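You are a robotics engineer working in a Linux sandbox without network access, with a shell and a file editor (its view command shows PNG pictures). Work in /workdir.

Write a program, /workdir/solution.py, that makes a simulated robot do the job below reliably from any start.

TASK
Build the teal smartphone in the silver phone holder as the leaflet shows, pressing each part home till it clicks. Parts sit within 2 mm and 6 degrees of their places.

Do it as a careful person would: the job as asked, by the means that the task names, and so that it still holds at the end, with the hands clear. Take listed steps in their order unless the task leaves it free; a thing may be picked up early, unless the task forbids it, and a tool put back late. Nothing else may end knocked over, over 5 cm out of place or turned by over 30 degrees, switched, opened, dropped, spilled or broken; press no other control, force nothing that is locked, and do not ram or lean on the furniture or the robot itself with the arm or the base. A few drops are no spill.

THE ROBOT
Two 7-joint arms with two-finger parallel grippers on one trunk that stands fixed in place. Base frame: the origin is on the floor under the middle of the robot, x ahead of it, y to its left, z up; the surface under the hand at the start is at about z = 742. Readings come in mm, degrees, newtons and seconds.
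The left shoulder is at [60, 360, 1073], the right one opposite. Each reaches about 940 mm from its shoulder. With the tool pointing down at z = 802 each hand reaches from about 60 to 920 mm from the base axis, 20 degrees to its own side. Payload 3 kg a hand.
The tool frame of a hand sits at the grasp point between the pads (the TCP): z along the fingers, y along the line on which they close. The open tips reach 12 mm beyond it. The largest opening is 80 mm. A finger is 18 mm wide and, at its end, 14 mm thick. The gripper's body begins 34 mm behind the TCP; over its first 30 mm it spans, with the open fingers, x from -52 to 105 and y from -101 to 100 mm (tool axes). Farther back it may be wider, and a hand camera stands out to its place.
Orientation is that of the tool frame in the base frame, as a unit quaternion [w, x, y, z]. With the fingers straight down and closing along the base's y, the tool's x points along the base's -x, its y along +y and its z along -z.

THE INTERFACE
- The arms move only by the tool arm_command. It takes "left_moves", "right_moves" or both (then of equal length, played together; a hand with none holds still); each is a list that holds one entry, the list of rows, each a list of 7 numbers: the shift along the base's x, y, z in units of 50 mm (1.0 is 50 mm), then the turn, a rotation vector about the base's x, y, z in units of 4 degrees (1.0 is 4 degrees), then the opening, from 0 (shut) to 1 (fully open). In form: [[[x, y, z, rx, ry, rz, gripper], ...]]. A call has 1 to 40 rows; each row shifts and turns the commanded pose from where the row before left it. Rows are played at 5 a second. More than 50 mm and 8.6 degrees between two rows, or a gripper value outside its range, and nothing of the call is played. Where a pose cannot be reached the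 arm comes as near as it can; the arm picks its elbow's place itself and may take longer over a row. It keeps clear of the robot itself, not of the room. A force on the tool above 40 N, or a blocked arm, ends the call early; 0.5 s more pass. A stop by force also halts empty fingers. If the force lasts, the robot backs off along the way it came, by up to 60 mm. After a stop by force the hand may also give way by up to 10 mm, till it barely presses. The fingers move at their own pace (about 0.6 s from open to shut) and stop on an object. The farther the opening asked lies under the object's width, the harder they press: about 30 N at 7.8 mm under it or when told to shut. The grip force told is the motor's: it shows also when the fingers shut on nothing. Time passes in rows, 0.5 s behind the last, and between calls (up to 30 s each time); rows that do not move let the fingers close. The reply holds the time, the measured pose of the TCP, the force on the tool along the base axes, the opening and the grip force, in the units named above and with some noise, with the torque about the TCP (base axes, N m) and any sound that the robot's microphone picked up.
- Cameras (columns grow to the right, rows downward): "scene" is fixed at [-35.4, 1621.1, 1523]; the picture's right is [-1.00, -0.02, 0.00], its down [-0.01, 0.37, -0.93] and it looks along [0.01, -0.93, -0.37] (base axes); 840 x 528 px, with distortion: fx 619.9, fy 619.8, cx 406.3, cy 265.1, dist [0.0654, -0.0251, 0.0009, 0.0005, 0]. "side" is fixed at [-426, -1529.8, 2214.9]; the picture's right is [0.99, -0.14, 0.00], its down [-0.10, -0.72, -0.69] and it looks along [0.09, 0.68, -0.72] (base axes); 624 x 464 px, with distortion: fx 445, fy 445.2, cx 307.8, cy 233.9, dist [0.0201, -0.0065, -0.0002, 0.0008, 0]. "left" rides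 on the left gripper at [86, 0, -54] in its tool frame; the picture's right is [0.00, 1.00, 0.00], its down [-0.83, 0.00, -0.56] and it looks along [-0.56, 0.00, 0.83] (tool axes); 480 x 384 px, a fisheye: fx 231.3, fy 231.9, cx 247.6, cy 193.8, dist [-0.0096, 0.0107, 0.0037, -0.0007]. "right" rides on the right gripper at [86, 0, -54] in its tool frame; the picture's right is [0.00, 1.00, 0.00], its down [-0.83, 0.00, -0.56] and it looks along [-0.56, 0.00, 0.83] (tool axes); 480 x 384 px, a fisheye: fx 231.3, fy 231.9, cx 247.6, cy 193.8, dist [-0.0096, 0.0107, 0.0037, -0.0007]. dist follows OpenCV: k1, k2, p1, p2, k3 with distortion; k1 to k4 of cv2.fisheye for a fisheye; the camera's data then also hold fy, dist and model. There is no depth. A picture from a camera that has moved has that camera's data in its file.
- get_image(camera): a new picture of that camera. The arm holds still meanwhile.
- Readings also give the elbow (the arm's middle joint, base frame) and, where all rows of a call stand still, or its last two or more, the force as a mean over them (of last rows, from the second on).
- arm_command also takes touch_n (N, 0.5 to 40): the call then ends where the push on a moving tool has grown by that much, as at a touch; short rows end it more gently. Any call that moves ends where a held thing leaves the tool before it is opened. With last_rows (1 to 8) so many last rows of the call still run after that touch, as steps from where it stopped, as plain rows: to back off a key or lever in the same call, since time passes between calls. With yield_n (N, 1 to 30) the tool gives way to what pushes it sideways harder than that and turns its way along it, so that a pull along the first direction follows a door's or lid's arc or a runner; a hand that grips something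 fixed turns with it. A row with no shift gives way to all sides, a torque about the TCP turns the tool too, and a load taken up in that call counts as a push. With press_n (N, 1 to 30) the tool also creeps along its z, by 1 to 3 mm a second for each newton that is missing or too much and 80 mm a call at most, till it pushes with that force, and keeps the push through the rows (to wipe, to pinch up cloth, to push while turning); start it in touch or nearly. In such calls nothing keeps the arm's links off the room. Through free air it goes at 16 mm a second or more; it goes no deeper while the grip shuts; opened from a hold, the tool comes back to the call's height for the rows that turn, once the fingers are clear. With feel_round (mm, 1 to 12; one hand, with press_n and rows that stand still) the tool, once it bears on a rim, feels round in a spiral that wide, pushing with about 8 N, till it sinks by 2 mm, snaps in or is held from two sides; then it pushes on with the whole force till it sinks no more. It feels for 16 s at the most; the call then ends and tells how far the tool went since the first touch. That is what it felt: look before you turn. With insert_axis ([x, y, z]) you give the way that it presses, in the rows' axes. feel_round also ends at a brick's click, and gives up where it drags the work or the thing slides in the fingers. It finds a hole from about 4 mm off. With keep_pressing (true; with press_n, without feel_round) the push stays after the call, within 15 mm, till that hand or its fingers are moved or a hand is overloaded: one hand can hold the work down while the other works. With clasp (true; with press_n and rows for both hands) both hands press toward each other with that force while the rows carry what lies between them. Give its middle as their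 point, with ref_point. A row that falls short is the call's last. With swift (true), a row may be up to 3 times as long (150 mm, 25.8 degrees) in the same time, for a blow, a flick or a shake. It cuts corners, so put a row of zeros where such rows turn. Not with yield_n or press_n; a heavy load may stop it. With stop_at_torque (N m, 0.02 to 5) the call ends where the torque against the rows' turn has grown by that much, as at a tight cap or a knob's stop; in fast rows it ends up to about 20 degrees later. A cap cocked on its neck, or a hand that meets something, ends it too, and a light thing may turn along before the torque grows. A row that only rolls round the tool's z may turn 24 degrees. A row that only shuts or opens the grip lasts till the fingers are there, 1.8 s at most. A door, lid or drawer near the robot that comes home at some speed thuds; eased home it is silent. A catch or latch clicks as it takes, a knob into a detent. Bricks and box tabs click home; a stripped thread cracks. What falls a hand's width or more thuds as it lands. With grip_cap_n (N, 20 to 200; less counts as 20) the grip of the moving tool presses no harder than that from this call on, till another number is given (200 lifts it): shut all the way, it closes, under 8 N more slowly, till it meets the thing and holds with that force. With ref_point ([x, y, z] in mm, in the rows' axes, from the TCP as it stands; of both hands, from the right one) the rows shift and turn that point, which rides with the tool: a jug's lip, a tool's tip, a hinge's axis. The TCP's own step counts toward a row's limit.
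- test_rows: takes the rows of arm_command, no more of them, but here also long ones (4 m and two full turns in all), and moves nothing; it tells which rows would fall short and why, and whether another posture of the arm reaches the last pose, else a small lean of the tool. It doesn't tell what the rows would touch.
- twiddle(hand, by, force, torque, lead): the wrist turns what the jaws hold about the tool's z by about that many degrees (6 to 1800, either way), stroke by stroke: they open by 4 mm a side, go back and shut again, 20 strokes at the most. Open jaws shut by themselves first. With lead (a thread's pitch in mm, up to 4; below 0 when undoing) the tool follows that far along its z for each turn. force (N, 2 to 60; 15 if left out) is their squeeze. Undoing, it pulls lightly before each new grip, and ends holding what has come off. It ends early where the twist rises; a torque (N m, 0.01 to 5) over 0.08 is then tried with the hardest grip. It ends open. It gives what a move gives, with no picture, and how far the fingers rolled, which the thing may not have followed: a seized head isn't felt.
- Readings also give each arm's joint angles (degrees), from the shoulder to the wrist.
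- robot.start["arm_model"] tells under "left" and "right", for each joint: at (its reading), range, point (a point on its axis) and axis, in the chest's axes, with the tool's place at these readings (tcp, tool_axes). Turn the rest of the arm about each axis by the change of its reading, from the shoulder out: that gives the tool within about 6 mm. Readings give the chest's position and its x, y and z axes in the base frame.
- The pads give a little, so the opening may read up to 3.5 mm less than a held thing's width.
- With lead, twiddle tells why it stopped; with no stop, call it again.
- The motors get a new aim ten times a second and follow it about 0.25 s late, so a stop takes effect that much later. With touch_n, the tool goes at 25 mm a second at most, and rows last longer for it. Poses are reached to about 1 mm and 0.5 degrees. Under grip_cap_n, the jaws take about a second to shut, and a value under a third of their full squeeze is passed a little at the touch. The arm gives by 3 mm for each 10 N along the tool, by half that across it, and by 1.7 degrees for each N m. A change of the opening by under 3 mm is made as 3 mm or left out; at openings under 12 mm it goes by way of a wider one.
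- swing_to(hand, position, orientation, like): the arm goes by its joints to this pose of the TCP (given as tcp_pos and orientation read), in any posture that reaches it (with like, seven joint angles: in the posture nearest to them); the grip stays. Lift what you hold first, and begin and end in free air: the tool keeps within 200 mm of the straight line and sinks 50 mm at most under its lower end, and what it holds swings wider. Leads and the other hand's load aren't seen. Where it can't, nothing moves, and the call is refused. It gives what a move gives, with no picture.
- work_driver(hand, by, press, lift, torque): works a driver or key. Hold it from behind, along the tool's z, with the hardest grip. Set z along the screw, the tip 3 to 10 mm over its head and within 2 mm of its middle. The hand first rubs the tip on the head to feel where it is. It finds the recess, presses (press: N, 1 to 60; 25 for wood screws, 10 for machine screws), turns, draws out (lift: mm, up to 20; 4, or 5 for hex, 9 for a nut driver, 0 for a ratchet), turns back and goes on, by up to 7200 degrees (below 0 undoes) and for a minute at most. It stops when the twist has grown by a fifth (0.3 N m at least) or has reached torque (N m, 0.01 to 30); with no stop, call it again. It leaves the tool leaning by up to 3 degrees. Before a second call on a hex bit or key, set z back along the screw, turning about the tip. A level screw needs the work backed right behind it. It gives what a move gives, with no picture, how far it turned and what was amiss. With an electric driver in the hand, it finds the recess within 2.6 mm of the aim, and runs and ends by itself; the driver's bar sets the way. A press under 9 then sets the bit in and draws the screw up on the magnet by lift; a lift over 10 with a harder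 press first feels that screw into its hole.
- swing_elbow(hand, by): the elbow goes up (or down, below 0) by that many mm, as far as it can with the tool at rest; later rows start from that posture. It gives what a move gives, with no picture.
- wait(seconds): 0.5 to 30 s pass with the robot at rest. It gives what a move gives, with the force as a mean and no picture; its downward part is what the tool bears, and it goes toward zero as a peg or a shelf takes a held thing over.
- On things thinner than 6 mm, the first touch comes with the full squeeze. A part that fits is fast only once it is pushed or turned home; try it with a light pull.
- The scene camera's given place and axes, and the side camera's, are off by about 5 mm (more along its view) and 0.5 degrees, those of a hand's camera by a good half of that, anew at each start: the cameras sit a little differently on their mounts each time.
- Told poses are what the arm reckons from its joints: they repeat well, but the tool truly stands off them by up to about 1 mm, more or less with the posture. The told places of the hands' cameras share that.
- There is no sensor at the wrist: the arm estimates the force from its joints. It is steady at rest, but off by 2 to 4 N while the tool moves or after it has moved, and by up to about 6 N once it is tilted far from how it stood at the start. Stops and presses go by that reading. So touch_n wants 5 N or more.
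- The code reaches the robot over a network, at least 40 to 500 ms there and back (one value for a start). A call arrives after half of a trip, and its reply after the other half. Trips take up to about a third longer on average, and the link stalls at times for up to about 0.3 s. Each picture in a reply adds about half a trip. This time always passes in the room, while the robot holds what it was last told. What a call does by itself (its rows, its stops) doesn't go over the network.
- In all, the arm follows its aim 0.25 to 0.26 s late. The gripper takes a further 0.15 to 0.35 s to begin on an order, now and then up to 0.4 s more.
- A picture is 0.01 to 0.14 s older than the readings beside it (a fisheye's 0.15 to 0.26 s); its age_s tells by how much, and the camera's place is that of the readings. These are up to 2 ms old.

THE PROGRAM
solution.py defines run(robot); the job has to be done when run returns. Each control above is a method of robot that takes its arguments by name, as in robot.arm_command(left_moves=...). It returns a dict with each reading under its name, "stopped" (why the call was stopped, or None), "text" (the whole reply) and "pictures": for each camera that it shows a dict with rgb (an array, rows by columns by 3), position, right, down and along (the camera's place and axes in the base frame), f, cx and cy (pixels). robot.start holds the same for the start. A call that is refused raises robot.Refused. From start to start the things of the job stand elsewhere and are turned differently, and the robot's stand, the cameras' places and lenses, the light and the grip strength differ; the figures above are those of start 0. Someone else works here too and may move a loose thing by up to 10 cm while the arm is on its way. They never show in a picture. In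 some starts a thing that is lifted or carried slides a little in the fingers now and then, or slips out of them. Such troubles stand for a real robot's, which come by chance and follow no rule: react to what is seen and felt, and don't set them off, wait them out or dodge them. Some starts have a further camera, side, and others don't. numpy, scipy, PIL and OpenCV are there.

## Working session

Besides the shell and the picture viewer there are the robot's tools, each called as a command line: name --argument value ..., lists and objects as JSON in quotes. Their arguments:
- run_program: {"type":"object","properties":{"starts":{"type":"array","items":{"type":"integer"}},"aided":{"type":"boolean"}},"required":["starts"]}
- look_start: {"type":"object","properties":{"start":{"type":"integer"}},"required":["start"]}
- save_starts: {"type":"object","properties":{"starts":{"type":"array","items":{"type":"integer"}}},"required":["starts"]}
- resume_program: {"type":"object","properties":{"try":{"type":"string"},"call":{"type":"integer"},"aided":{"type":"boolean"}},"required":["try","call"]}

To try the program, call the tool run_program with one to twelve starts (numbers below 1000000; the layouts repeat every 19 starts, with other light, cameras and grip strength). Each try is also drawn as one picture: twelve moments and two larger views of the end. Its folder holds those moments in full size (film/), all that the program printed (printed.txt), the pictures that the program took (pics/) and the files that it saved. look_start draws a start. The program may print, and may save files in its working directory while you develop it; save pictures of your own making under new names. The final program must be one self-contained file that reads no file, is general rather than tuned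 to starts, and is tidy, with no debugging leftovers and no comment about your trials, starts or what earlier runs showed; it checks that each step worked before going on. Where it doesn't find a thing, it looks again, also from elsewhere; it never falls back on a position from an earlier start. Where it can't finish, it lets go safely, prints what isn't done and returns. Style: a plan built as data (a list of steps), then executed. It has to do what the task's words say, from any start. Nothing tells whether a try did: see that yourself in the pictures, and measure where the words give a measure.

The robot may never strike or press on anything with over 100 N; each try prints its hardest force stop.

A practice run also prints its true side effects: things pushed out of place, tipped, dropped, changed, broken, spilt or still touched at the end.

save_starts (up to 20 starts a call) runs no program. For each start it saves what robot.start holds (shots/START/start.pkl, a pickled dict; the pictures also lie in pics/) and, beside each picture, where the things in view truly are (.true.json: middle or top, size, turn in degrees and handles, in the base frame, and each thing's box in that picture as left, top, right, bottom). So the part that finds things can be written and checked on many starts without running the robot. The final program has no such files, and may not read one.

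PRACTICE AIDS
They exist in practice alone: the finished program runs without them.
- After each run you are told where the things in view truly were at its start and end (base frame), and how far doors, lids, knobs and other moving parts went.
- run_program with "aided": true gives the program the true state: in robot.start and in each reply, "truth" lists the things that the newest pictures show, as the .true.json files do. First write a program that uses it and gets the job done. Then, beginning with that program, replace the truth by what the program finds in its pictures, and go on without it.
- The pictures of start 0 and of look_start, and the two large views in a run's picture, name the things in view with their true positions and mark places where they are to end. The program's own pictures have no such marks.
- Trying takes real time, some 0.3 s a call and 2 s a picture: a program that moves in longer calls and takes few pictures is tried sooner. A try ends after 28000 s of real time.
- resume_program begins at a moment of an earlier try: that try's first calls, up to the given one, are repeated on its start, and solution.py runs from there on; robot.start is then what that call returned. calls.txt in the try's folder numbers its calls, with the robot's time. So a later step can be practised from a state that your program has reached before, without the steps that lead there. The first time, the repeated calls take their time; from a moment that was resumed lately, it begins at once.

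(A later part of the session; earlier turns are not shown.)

View /workdir/v/a.png

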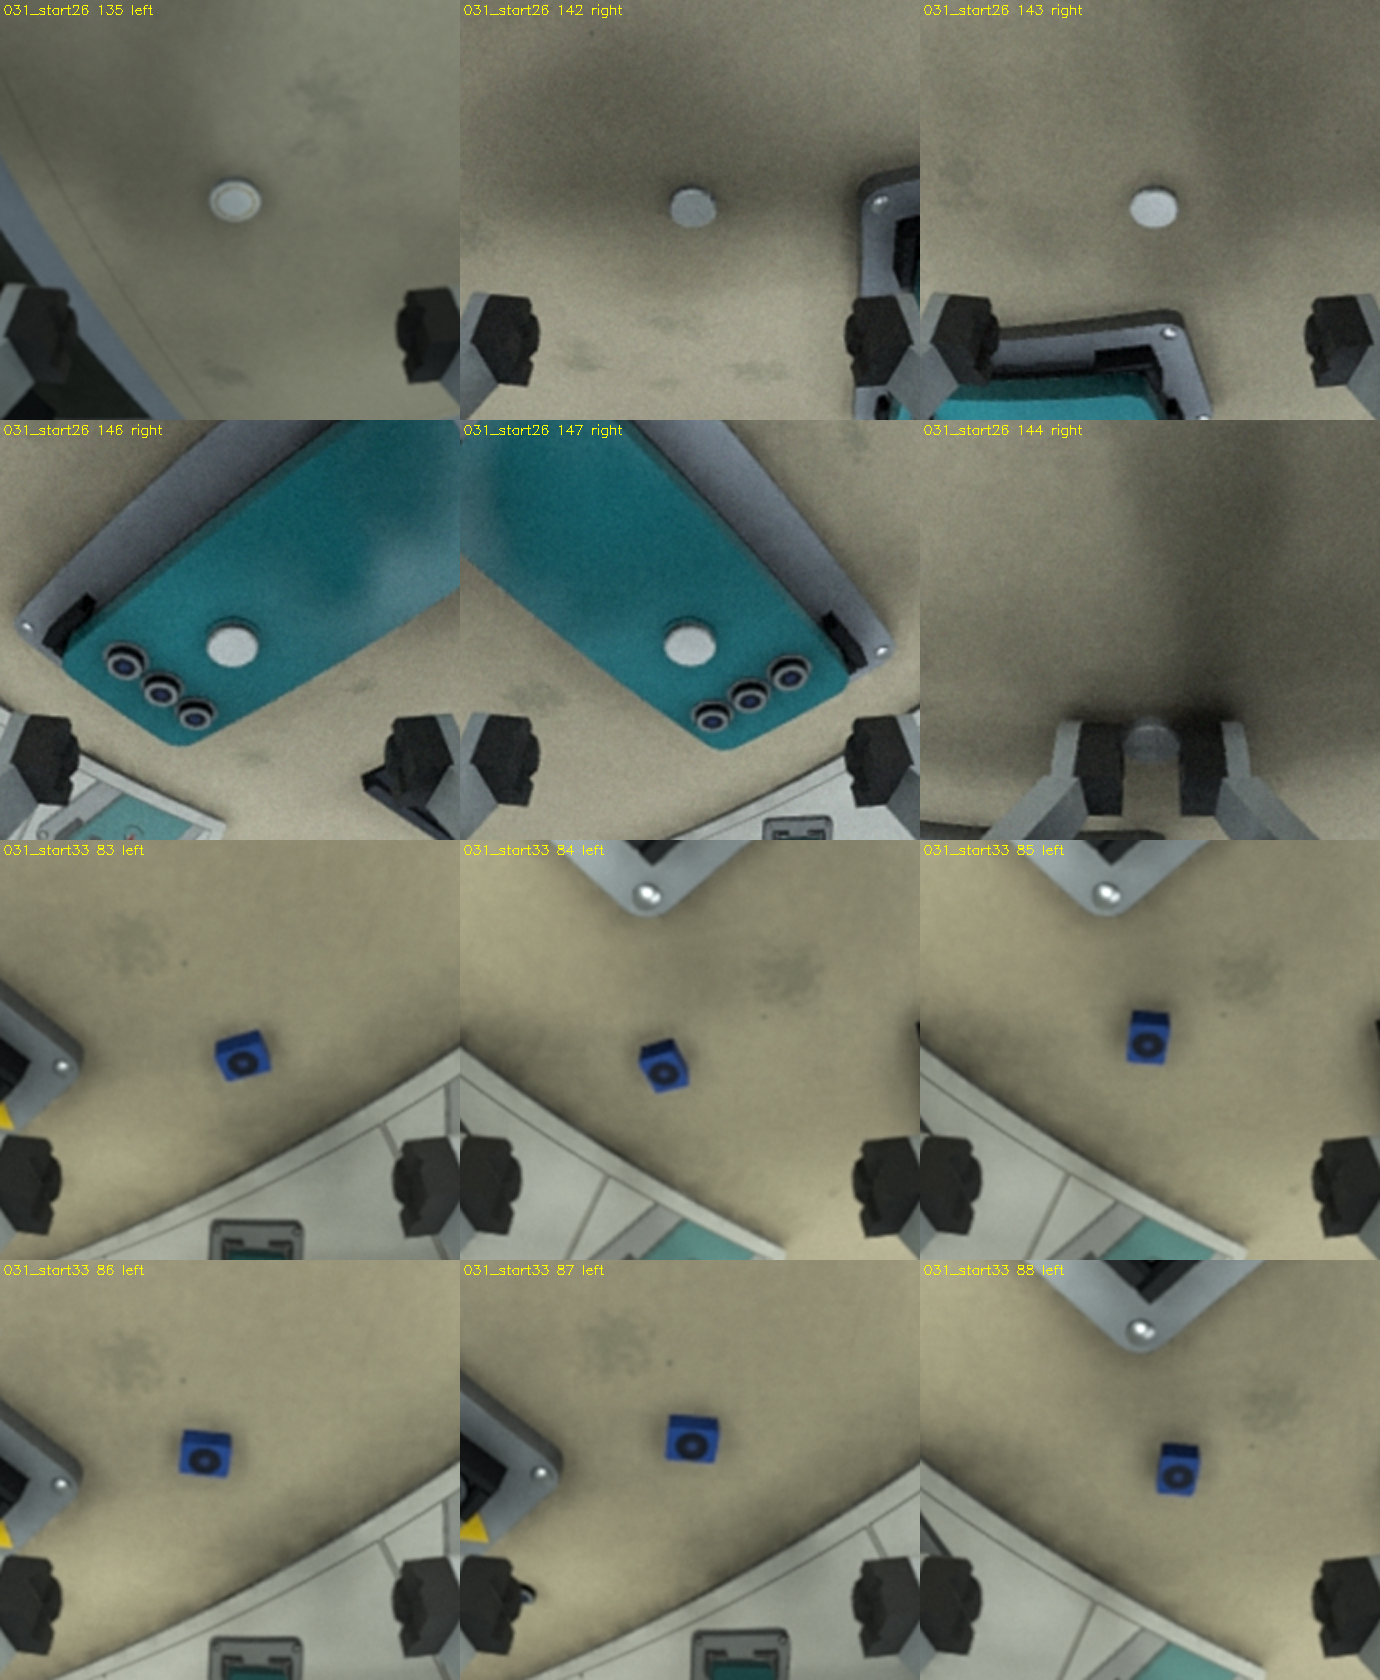

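```bash
cd /workdir; sed -n '/== radio/,/== proc/p' runs/031_start27/events.txt | cut -c1-230;  sed -n '/== back/,/== lens/p' runs/031_start27/events.txt | cut -c1-230; echo ----; awk '/== lens/{n++} n==3' runs/031_start24/events.txt | cut -c1-230 | head -30; echo ----; awk '/== lens/{n++} n>=2' runs/031_start36/events.txt | cut -c1-230 | head -30
```

```text
59 == radio shield t 652.1 real 822 n 290
61   measure right radio  > radio shield True [1.53, 1.1, 0.2] [529.5, -86.0, 742.0, 32.1, 0.0] ([529.0, -86.0], 742.0, 32.0, 0)
61   pick radio shield cost 3.0 hold [-1.5, -2.6, 1.3, 60.0, 0.0] seatyaw False 18.3 26.3
61    sink 4.4/-1 3.4/-1 1.4/-1 0.2/-1 0.3/-1 -0.8/1 xy [ 0.3 -0.6] F [ 1. -1.]
61   held w 12.0 17.0
61    sink 8.5/-1 6.9/-1 5.7/-2 4.7/-2 3.8/-2 2.9/-0 2.9/2 2.9/5 2.8/10 xy [0.  0.1] F [-1.  0.]
61   ! move the right hand was stopped: stopped in row 2 (right hand): the force on the tool passed its limit at 40 N (the ([520.1, -129.5, 742.2, 116.5, 0.0], 22.1, 6.2, 6.8) 
61   ! in put_down
63   measure right radio  > radio shield True [1.63, 1.1, 0.0] [519.0, -126.0, 742.0, 26.1, 0.0] ([518.0, -126.0], 742.0, 26.0, 0)
63   pick radio shield cost 0.2 hold [-1.0, 0.0, 1.3, 0.0, 0.0] seatyaw 180 14.0 22.0
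63    sink 4.2/1 3.4/0 1.7/0 0.6/-1 0.8/-1 0.0/-0 xy [0.3 0.7] F [-0.  0.]
63   held w 13.2 16.2
65    phone [-1.06 -0.08 -0.17] [ 0.36  0.1  -0.05]
65    sink 3.7/1 2.1/0 1.3/2 0.5/0 -0.5/-0 xy [-0.4  0.1] F [1. 1.]
67    phone [ 0.3  -0.26  0.11] [ 0.2  -0.03  0.03]
67   measure right radio  > radio shield True [1.66, 1.41, 0.41] ('SEAT', [0.2, -0.1, 1.4, 179.7, 0.2], 'off 0.23') ([605.0, -46.0], 762.0, 90.0, 0)
67   press [1.5, 0.0, 4.1, 180.0, 0.0] 0
67    sink 5.9/-1 4.8/0 4.3/3 4.2/5 4.1/8 3.9/12 2.8/14snap xy [0.6 0.4] F [ 1. -0.]
67 == processor shield t 787.2 real 911 n 365
119 == back cover t 1599.7 real 1512 n 770
121   measure left back c > back cover True [0.38, 1.43, 0.0] [475.9, 282.5, 742.0, 47.2, 0.0] ([474.0, 282.0], 742.0, 47.0, 0)
121   pick back cover cost 0.3 hold [0.0, -4.0, 3.0, -90.0, 0.0] seatyaw -90 60.0 68.0
121    sink 8.7/1 7.6/2 6.1/2 5.1/2 3.8/1 2.5/1 1.5/-0 -0.4/2 xy [ 0.2 -0.4] F [1. 2.]
121   held w 59.0 37.0
123    phone [ 0.02  0.03 -0.07] [0.03 0.15 0.21]
123    sink 3.4/1 2.5/2 1.7/2 1.3/2 1.2/4 0.9/9 xy [ 0.4 -0.5] F [-2.  3.]
125    phone [ 0.16 -0.03  0.2 ] [ 0.23 -0.09  0.74]
125   measure left back c > back cover True [0.0, 0.77, -0.52] ('SEAT', [-1.2, 2.2, 2.4, 1.0, 0.2], 'off 2.56') ([583.0, -28.0], 759.0, -90.0, 2)
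125   pick back cover cost 0.4 hold [0.0, -4.0, 3.0, 90.0, 0.0] seatyaw 90 60.0 68.0
125    sink 8.6/-1 7.3/-1 6.5/-1 5.0/0 3.6/-0 2.6/2 1.3/1 0.2/1 xy [0.2 1. ] F [ 1. -3.]
125   held w 59.5 37.2
127    phone [ 0.1   1.34 -0.1 ] [ 0.4  -0.41  0.14]
127    sink 3.7/0 2.7/2 2.3/3 1.9/4 1.8/7 xy [ 0.  -0.3] F [0. 2.]
129    phone [-0.3  -1.35  0.05] [ 0.2  -0.57 -0.03]
129   measure left back c > back cover True [-0.52, 1.26, -0.55] ('SEAT', [-0.7, 0.6, 2.6, -1.5, 0.2], 'off 1.33') ([581.0, -29.0], 762.0, -91.0, 0)
129   pick back cover cost 0.4 hold [0.0, -4.0, 3.0, 90.0, 0.0] seatyaw 90 60.0 68.0
129    sink 7.1/1 5.6/-0 4.5/1 3.4/1 2.0/2 0.4/-0 0.6/-0 0.3/3 -1.1/2 xy [-0.3  1.3] F [1. 2.]
129   held w 59.0 37.0
131    phone [0.57 1.3  0.28] [ 0.36 -0.63 -0.31]
131    sink 3.8/1 2.3/2 1.1/1 0.3/2 0.3/1 0.2/3 0.2/3 0.2/6 xy [-0.5 -0.3] F [-5.  1.]
133    phone [-0.35 -1.28 -0.22] [ 0.58 -0.44  0.01]
133   measure left back c > back cover True [-0.55, 1.25, -0.48] ('SEAT', [-0.6, 0.2, 1.4, -0.2, 0.2], 'off 0.62') ([581.0, -29.0], 760.0, -90.0, 0)
133   press [0.0, -4.0, 10.0, 90.0, 0.0] 0
133    sink 4.8/2 4.7/3 4.6/5 4.5/9 4.4/12 4.3/15 4.2/20 3.0/22snap xy [-0.1 -0.3] F [-5.  2.]
133 == lens cap t 1816.2 real 1676 n 893
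----
133 == lens cap t 1655.5 real 1630 n 854
135   measure right lens c > lens cap True [0.26, 1.64, 0.0] [346.6, -184.1, 742.0, 6.9, 0.0] ([347.0, -185.0], 742.0, -77.0, 0)
135   pick lens cap cost 0.1 hold [-0.3, -1.0, 1.3, 75.0, 0.0] seatyaw 180 12 20.0
135    sink 3.9/0 3.1/1 1.6/0 -0.2/0 xy [-0.1  0.2] F [-1.  0.]
135   held w 10.6 17.9
136   ! move the right hand was stopped: stopped in row 12 (right hand): the held thing left the tool; the commanded pose i ([533.1, -194.3, 786.4, 88.3, 0.2], 6.2, 10.8, 19.1) 
136   ! in lay
136   empty 6.9 0.0
140   seek lens cap False [([526.0, -195.0], 770.0, -83.0, 0), ([577.0, -179.0], 770.0, 179.0, 0), ([577.0, -163.0], 770.0, 137.0, 0)]
159   seek lens cap [576.7, -179.1, 773.4, 0.1, 0.1] [([526.0, -195.0], 770.0, -83.0, 0), ([577.0, -179.0], 770.0, 179.0, 0), ([577.0, -163.0], 770.0, 137.0, 0)]
161    phone [ 0.45 -0.18 -0.04] [-0.23  0.56  0.25]
161   measure right lens c > lens cap False [1.36, 1.56, 1.2] [576.4, -178.9, 771.1, -10.8, 0.1] ([577.0, -179.0], 770.0, 179.0, 0)
165   seek lens cap [525.9, -194.0, 770.4, -26.2, 0.1] [([526.0, -195.0], 770.0, -83.0, 0), ([577.0, -179.0], 770.0, 179.0, 0), ([577.0, -163.0], 770.0, 137.0, 0)]
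167    phone [-0.11  0.12 -0.01] [0.08 0.71 0.22]
167   measure right lens c > lens cap True [-0.37, 1.58, 0.0] [525.6, -193.9, 771.0, -46.9, 0.1] ([526.0, -195.0], 770.0, -83.0, 0)
167   pick lens cap cost 0.1 hold [0.3, -1.0, 1.3, 105.0, 0.0] seatyaw 180 12 20.0
167    sink 4.4/-1 3.3/0 1.9/1 0.9/1 -0.1/0 xy [-0.6  0.1] F [ 0. -0.]
167   held w 10.6 17.0
169    phone [ 0.12  0.22 -0.09] [0.04 1.11 0.04]
169    sink 3.4/1 2.5/0 1.4/1 0.8/2 0.3/3 0.3/4 -0.3/8 xy [-0.  -0.3] F [-2. -4.]
171    phone [ 0.01 -0.41  0.12] [0.15 0.86 0.33]
171   measure right lens c > lens cap True [0.0, 1.59, 0.14] ('SEAT', [0.6, -0.2, 2.0, 62.7, 0.5], 'off 0.64') ([577.0, -195.0], 771.0, -50.0, 0)
171   press [1.5, -0.0, 3.8, 180.0, 0.0] 0
171    sink 5.0/0 4.2/1 4.3/3 4.2/6 3.9/11 3.7/15 2.6/17snap xy [0.4 0.3] F [-2. -1.]
171 == fingerprint reader t 1897.4 real 1838 n 943
173   measure right finger > fingerprint reader True [-1.2, 1.62, 0.0] [561.6, -365.8, 742.0, -32.5, 0.0] ([562.0, -366.0], 742.0, 160.0, 0)
173   pick fingerprint reader cost 0.0 hold [0.0, 0.0, 1.3, 75.0, 0.0] seatyaw 135 15 23.0
173    sink 3.6/1 2.5/1 1.3/1 0.3/0 0.3/0 -0.8/0 xy [ 0.3 -1. ] F [-1.  0.]
173   held w 13.6 17.0
175    phone [-0.16 -0.02 -0.2 ] [0.08 0.68 0.04]
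----
127 == lens cap t 1645.2 real 1696 n 831
129   measure right lens c > lens cap True [0.32, 1.52, 0.06] [704.6, -24.8, 742.0, 101.4, 0.0] ([703.0, -25.0], 742.0, 78.0, 0)
129   pick lens cap cost 1.3 hold [4.3, -1.2, 1.3, -15.0, 0.0] seatyaw -165 12 20.0
129    sink 3.4/1 2.4/-0 1.0/-0 0.1/1 xy [-0.5 -0.2] F [ 1. -1.]
129   held w 10.8 15.1
131   slide 10
131   ! lay it slid in the fingers ([676.3, -59.0, 787.6, 104.6, 0.3], 10.8, 10.8, 13.8) 
131    sink 10.1/0 8.9/0 7.4/0 6.3/2 5.0/1 4.2/-0 3.7/2 3.7/4 3.6/5 xy [0.4 0.2] F [-1.  1.]
131   put down [610.8, 20.2, 787.6, 79.7, 0.2]
133   measure right lens c > lens cap True [-4.06, 1.7, 0.0] [611.9, 15.9, 742.0, 101.2, 0.0] ([610.0, 16.0], 742.0, 71.0, 0)
133   pick lens cap cost 0.5 hold [1.0, 0.0, 1.3, 0.0, 0.0] seatyaw 180 12 20.0
133    sink 4.1/-1 3.0/-2 1.8/-3 0.7/-2 -0.1/-1 xy [ 0.5 -1. ] F [1. 2.]
133   held w 10.8 12.7
135    phone [-0.11 -0.16  0.02] [-0.35  0.68  0.02]
135    sink 3.5/-0 1.9/1 1.1/-1 -0.4/0 xy [-0.5 -0.4] F [ 1. -0.]
137    phone [0.32 0.01 0.06] [-0.41  0.57  0.13]
137   measure right lens c > lens cap True [0.46, 1.6, 0.1] ('SEAT', [0.2, -0.2, 1.8, -178.2, 0.2], 'off 0.33') ([676.0, -63.0], 771.0, 60.0, 0)
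137   press [-1.5, 0.0, 3.8, 180.0, 0.0] 0
137    sink 5.7/2 4.5/2 4.3/5 4.2/7 4.0/10 3.8/13 2.8/17snap xy [ 0.8 -0.2] F [ 0. -4.]
137 == lens cap t 1785.2 real 1809 n 905
139   measure right lens c > lens cap True [0.15, 1.42, 0.0] [431.3, -285.2, 742.0, 36.1, 0.0] ([431.0, -285.0], 739.0, -134.0, 12)
139   pick lens cap cost 0.1 hold [-5.2, 3.0, 0.4, -30.0, 0.0] seatyaw False 12 20.0
139    sink 9.0/-1 8.0/-0 6.3/0 5.6/1 4.4/2 3.7/3 3.7/5 xy [0.2 0.6] F [1. 2.]
139    sink 0.1/-0 xy [-0.2  0.3] F [-0. -1.]
139   held w 10.8 13.2
139    sink 10.0/-1 9.3/-2 6.9/-1 5.9/-2 5.2/-1 5.1/1 3.9/4 3.6/5 3.4/10 xy [0.2 0. ] F [-2. -2.]
139   put down [491.2, -219.9, 786.2, 18.2, 0.5]
141   measure right lens c > lens cap True [-0.79, 1.78, 0.0] [497.7, -217.4, 742.0, 39.2, 0.0] ([496.0, -217.0], 742.0, -125.0, 0)
141   pick lens cap cost 0.3 hold [-0.9, -0.5, 1.3, 30.0, 0.0] seatyaw 180 12 20.0
141    sink 4.0/-1 2.2/-1 1.3/-1 0.0/-1 xy [-0.  -0.5] F [0. 1.]
```

```bash
cd /workdir; grep -c unwind runs/031_*/events.txt; grep -h unwind runs/031_*/events.txt; sed -n '1,/== radio/p' runs/031_start25/events.txt | grep -vE 'sink|phone \[|held w|cal ' | cut -c1-210; sed -n '/== loud/,/== vib/p;/== back/,/== lens/p' runs/031_start25/events.txt | grep -vE 'phone \[' | cut -c1-210
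```

```text
runs/031_start21/events.txt:1
runs/031_start24/events.txt:0
runs/031_start25/events.txt:0
runs/031_start26/events.txt:0
runs/031_start27/events.txt:0
runs/031_start28/events.txt:0
runs/031_start29/events.txt:0
runs/031_start30/events.txt:0
runs/031_start31/events.txt:0
runs/031_start33/events.txt:0
runs/031_start34/events.txt:0
runs/031_start36/events.txt:0
10   unwind left [-9.0, -22.2, -26.6, 154.5, -13.4, 46.2, -24.3] [-23.0, -20.5, -12.0, 154.7, -5.7, 45.4, -30.2]
10 datum left 0.2
16 datum right -1.0
31   seek back cover [475.6, 128.4, 742.0, 37.2, 0.0] [([473.0, 129.0], 742.0, 37.0, 0)]
31   seek phone frame [496.7, -62.2, 742.0, 83.2, 0.0] [([495.0, -61.0], 742.0, 84.0, 0)]
31   seek board rest [648.2, 78.4, 742.0, 97.4, 0.0] []
31   seek main board [648.2, 79.0, 753.0, -82.6, 0.0] [([647.0, 80.0], 753.0, -82.0, 0)]
31   seek battery [635.7, 168.0, 752.7, -82.3, 0.0] [([635.0, 169.0], 753.0, -82.0, 0)]
31   seek charging board [545.0, -137.3, 749.0, -27.0, 0.6] [([544.0, -136.0], 750.0, -27.0, 0)]
31   gather [('lens c', 443.0, -487.0, 1.37), ('lens c', 521.0, -344.0, 1.3), ('lens c', 661.0, -527.0, 1.51), ('headph', 445.0, -197.0, 1.51), ('wide c', 413.0, -129.0, 1.47), ('radio ', 684.0, -349.0, 1.38), 
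31 == phone frame t 219.7 real 567 n 75
33   measure left phone  > phone frame True [-3.49, 1.41, 0.0] [496.5, -61.9, 742.3, 83.7, 0.0] ([495.0, -61.0], 742.0, 84.0, 0)
35   measure right chargi > charging board True [0.5, 1.32, 0.06] [544.6, -137.8, 750.2, -26.9, 0.6] ([544.0, -136.0], 750.0, -27.0, 0)
35   pick charging board cost 0.7 hold [0.0, 1.6, 3.1, 90.0, 0.0] seatyaw False 7.5 15.5
35   put down [541.0, 19.2, 786.7, 83.4, 0.3]
37   measure right phone  > phone frame True [-0.09, 1.32, 0.0] [496.2, -61.8, 742.6, 83.3, 0.0] ([495.0, -61.0], 742.0, 84.0, 0)
37   pick phone frame cost 0.2 hold [0.0, 0.0, 1.3, 90.0, 0.0] seatyaw 90 60.0 68.0
38   ! move the right hand was stopped: stopped in row 4 (right hand): the held thing left the tool; the commanded pose is ([496.0, -61.9, 782.6, 173.1, 0.4], 0.0, 6.8, 25.8) 
38   ! in lay
38   empty 0.0 32.1
42   seek phone frame [496.9, -62.9, 742.0, 82.8, 0.0] [([496.0, -62.0], 742.0, 83.0, 0)]
44   measure right phone  > phone frame True [0.0, 1.4, 0.0] [496.7, -62.9, 742.3, 82.8, 0.0] ([496.0, -62.0], 742.0, 83.0, 0)
44   pick phone frame cost 0.2 hold [0.0, 0.0, 1.3, 90.0, 0.0] seatyaw 90 60.0 68.0
45   ! move the right hand was stopped: stopped in row 18 (right hand): the held thing left the tool; the commanded pose i ([554.1, -184.6, 787.1, 54.9, 0.1], 0.0, 6.8, -7.2) 
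45   ! in lay
45   empty 0.0 33.5
49   seek phone frame [549.4, -170.6, 758.8, -22.4, 3.8] [([549.0, -169.0], 755.0, -22.0, 4)]
51   measure right phone  > phone frame True [-0.05, 1.33, -0.08] [549.8, -170.5, 758.8, -22.4, 3.6] ([549.0, -169.0], 755.0, -22.0, 4)
51   pick phone frame cost 1.1 hold [0.0, 0.0, 1.3, 90.0, 0.0] seatyaw 90 60.0 68.0
55   measure right phone  > phone frame True [0.41, 1.32, 0.24] ('SEAT', [0.2, 0.6, 0.5, -0.1, 0.1], 'off 0.60') ([580.0, -180.0], 756.0, -90.0, 0)
55   press [0.0, -0.0, 3.3, 90.0, 0.0] 0
55 == charging board t 541.9 real 817 n 190
57   measure right chargi > charging board True [0.24, 1.4, 0.0] [542.3, 18.2, 741.9, -6.9, 0.0] ([541.0, 20.0], 742.0, -7.0, 0)
57   pick charging board cost 0.1 hold [0.0, -4.4, 3.1, 90.0, 0.0] seatyaw 90 7.5 15.5
61   measure right chargi > charging board True [-2.71, 1.28, 0.39] ('SEAT', [-0.3, 1.8, 1.4, 0.1, 0.3], 'off 1.82') ([527.0, -179.0], 761.0, -90.0, 1)
61   pick charging board cost 0.0 hold [0.0, -4.4, 3.1, 180.0, 0.0] seatyaw 180 12.4 20.4
65   measure right chargi > charging board True [0.39, 1.32, 0.38] ('SEAT', [0.2, 0.2, 1.2, -0.2, 0.3], 'off 0.30') ([526.0, -180.0], 760.0, -90.0, 0)
65   press [0.0, -4.4, 5.4, 180.0, 0.0] 0
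65 == main board t 678.2 real 915 n 265
67   measure right main b > main board True [0.38, 1.18, -0.02] [647.8, 79.1, 752.9, -82.9, 0.0] ([647.0, 80.0], 753.0, -82.0, 0)
67   pick main board cost 0.5 hold [0.5, -10.0, 3.2, 180.0, 0.0] seatyaw 180 14.0 22.0
68   ! move the right hand was stopped: stopped in row 19 (right hand): the held thing left the tool; the commanded pose i ([546.7, -181.2, 787.3, 89.7, 0.3], 0.0, 11.8, 3.4) 
68   ! in lay
68   empty 0.0 29.2
72   seek main board [566.9, -176.3, 759.7, -89.7, 7.2] [([566.0, -179.0], 759.0, -90.0, 0)]
74   measure right main b > main board True [0.0, 1.28, 0.21] [566.8, -180.6, 759.4, -89.8, 0.8] ([566.0, -179.0], 759.0, -90.0, 0)
74   pick main board cost 0.1 hold [0.5, -10.0, 3.2, 90.0, 0.0] seatyaw 90 10.0 18.0
78   measure right main b > main board True [0.21, 1.2, 0.29] ('SEAT', [0.2, 0.4, 1.4, -0.0, 0.2], 'off 0.46') ([617.0, -180.0], 760.0, -90.0, 0)
78   press [0.5, -10.0, 6.0, 180.0, 0.0] 0
78 == earpiece t 826.0 real 1028 n 335
80   measure right earpie > earpiece True [1.87, -0.39, 0.0] [579.3, -358.8, 742.0, 20.0, 0.0] ([578.0, -357.0], 742.0, 20.0, 0)
80   pick earpiece cost 0.7 hold [0.0, 0.0, 2.1, 0.0, 0.0] seatyaw 180 7.4 15.4
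81   ! move the right hand was stopped: stopped in row 5 (right hand): the held thing left the tool; the commanded pose is ([596.2, -313.3, 786.5, 37.9, 0.5], 1.9, 8.7, -1.5) 
81   ! in lay
81   empty 1.9 0.1
85   gather [('earpie', 586.0, -340.0, 1.58)]
87   measure right earpie > earpiece True [1.88, -0.39, 0.0] [585.8, -340.6, 742.0, 26.4, 0.0] ([585.0, -339.0], 742.0, 27.0, 0)
87   pick earpiece cost 0.7 hold [0.0, 0.0, 2.1, 0.0, 0.0] seatyaw 180 7.4 15.4
91   measure right earpie > earpiece True [1.69, -0.11, 0.33] ('SEAT', [0.1, 0.3, 1.2, 178.8, 0.3], 'off 0.35') ([643.0, -180.0], 760.0, 89.0, 0)
91   press [-0.0, -19.2, 6.0, 180.0, 0.0] 24.5
91 == radio shield t 977.8 real 1179 n 401
123 == loudspeaker t 1470.0 real 1571 n 647
125   measure right loudsp > loudspeaker True [1.76, 0.47, 0.0] [488.9, -518.6, 742.0, 22.0, 0.0] ([488.0, -517.0], 742.0, 22.0, 0)
125   pick loudspeaker cost 0.0 hold [0.0, 0.0, 1.3, 0.0, 0.0] seatyaw 180 15.0 23.0
125    sink 6.0/-1 4.9/-1 3.2/0 2.5/-1 1.7/-1 0.1/-1 xy [ 0.2 -0.1] F [-0.  0.]
125   held w 14.1 26.1
127   slide 3
127   ! lay it slid in the fingers ([527.0, -168.0, 786.8, 89.6, 0.3], 14.1, 12.9, 5.8) 
127    sink 11.3/-1 10.1/-1 8.9/-1 7.5/-0 6.6/-1 5.5/-0 5.5/2 5.4/6 xy [0.4 0.8] F [-1. -0.]
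127   put down [521.0, -81.9, 786.9, 121.6, 0.1]
129   measure right loudsp > loudspeaker True [1.39, 0.43, 0.0] [522.5, -80.7, 742.0, 121.1, 0.0] ([521.0, -80.0], 742.0, 122.0, 0)
129   pick loudspeaker cost 0.0 hold [0.0, 0.0, 1.3, 0.0, 0.0] seatyaw 180 15.0 23.0
129    sink 7.0/2 5.0/1 4.0/-0 2.8/1 1.5/1 0.5/0 -0.5/1 xy [-0.6  0.4] F [ 0. -0.]
129   held w 14.1 25.2
131    sink 3.6/1 2.5/1 1.4/1 0.5/0 -0.2/0 xy [-0.2  0.5] F [1. 2.]
133   measure right loudsp > loudspeaker True [1.53, 0.33, 0.22] ('SEAT', [-0.1, 0.1, 1.2, 178.5, 0.1], 'off 0.17') ([525.0, -165.0], 762.0, 90.0, 0)
133   press [0.0, 0.0, 6.0, 180.0, 0.0] 0
133    sink 4.6/1 4.1/1 4.0/3 3.9/5 3.6/10 3.4/14 2.4/17snap xy [0.3 0.5] F [-2.  2.]
133 == vibration unit t 1613.9 real 1661 n 720
151 == back cover t 1885.7 real 1879 n 855
153   measure left back c > back cover True [0.41, 1.21, 0.0] [474.9, 128.2, 742.4, 37.2, 0.0] ([473.0, 129.0], 742.0, 37.0, 0)
153   pick back cover cost 0.8 hold [0.0, -4.0, 3.0, -90.0, 0.0] seatyaw -90 60.0 68.0
153    sink 7.7/2 6.2/2 5.1/1 4.4/2 3.0/2 1.9/1 0.3/1 0.3/2 -0.5/1 xy [ 0.1 -0.1] F [-0. -2.]
153   held w 59.3 42.3
155    sink 3.6/-1 1.7/0 1.2/2 1.0/3 0.6/5 xy [ 0.6 -0.2] F [-1. -0.]
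157   measure left back c > back cover True [0.0, 1.19, -0.35] ('SEAT', [-0.5, 3.3, 1.5, 0.0, 0.5], 'off 3.29') ([583.0, -180.0], 760.0, -90.0, 1)
157   pick back cover cost 1.6 hold [0.0, -4.0, 3.0, -90.0, 0.0] seatyaw -90 60.0 68.0
157    sink 8.4/1 7.4/1 6.7/-1 5.1/-2 3.9/0 2.6/-0 1.6/0 0.3/1 -0.7/1 xy [-0.1  0.2] F [-1.  1.]
157   held w 59.3 42.0
159    sink 3.5/1 2.2/1 1.6/0 0.4/0 0.4/3 -0.1/3 xy [-0.1  0.3] F [ 1. -0.]
161   measure left back c > back cover True [-0.35, 1.29, -0.32] ('SEAT', [-0.5, 0.5, 1.6, -0.2, 0.2], 'off 0.66') ([581.0, -180.0], 760.0, -90.0, 0)
161   press [0.0, -4.0, 10.0, -90.0, 0.0] 0
161    sink 4.6/0 4.5/2 4.4/4 4.3/8 4.2/11 4.1/14 4.0/17 3.9/20 2.9/22snap xy [0.7 0.3] F [-3.  3.]
161 == lens cap t 2052.5 real 2029 n 949
```

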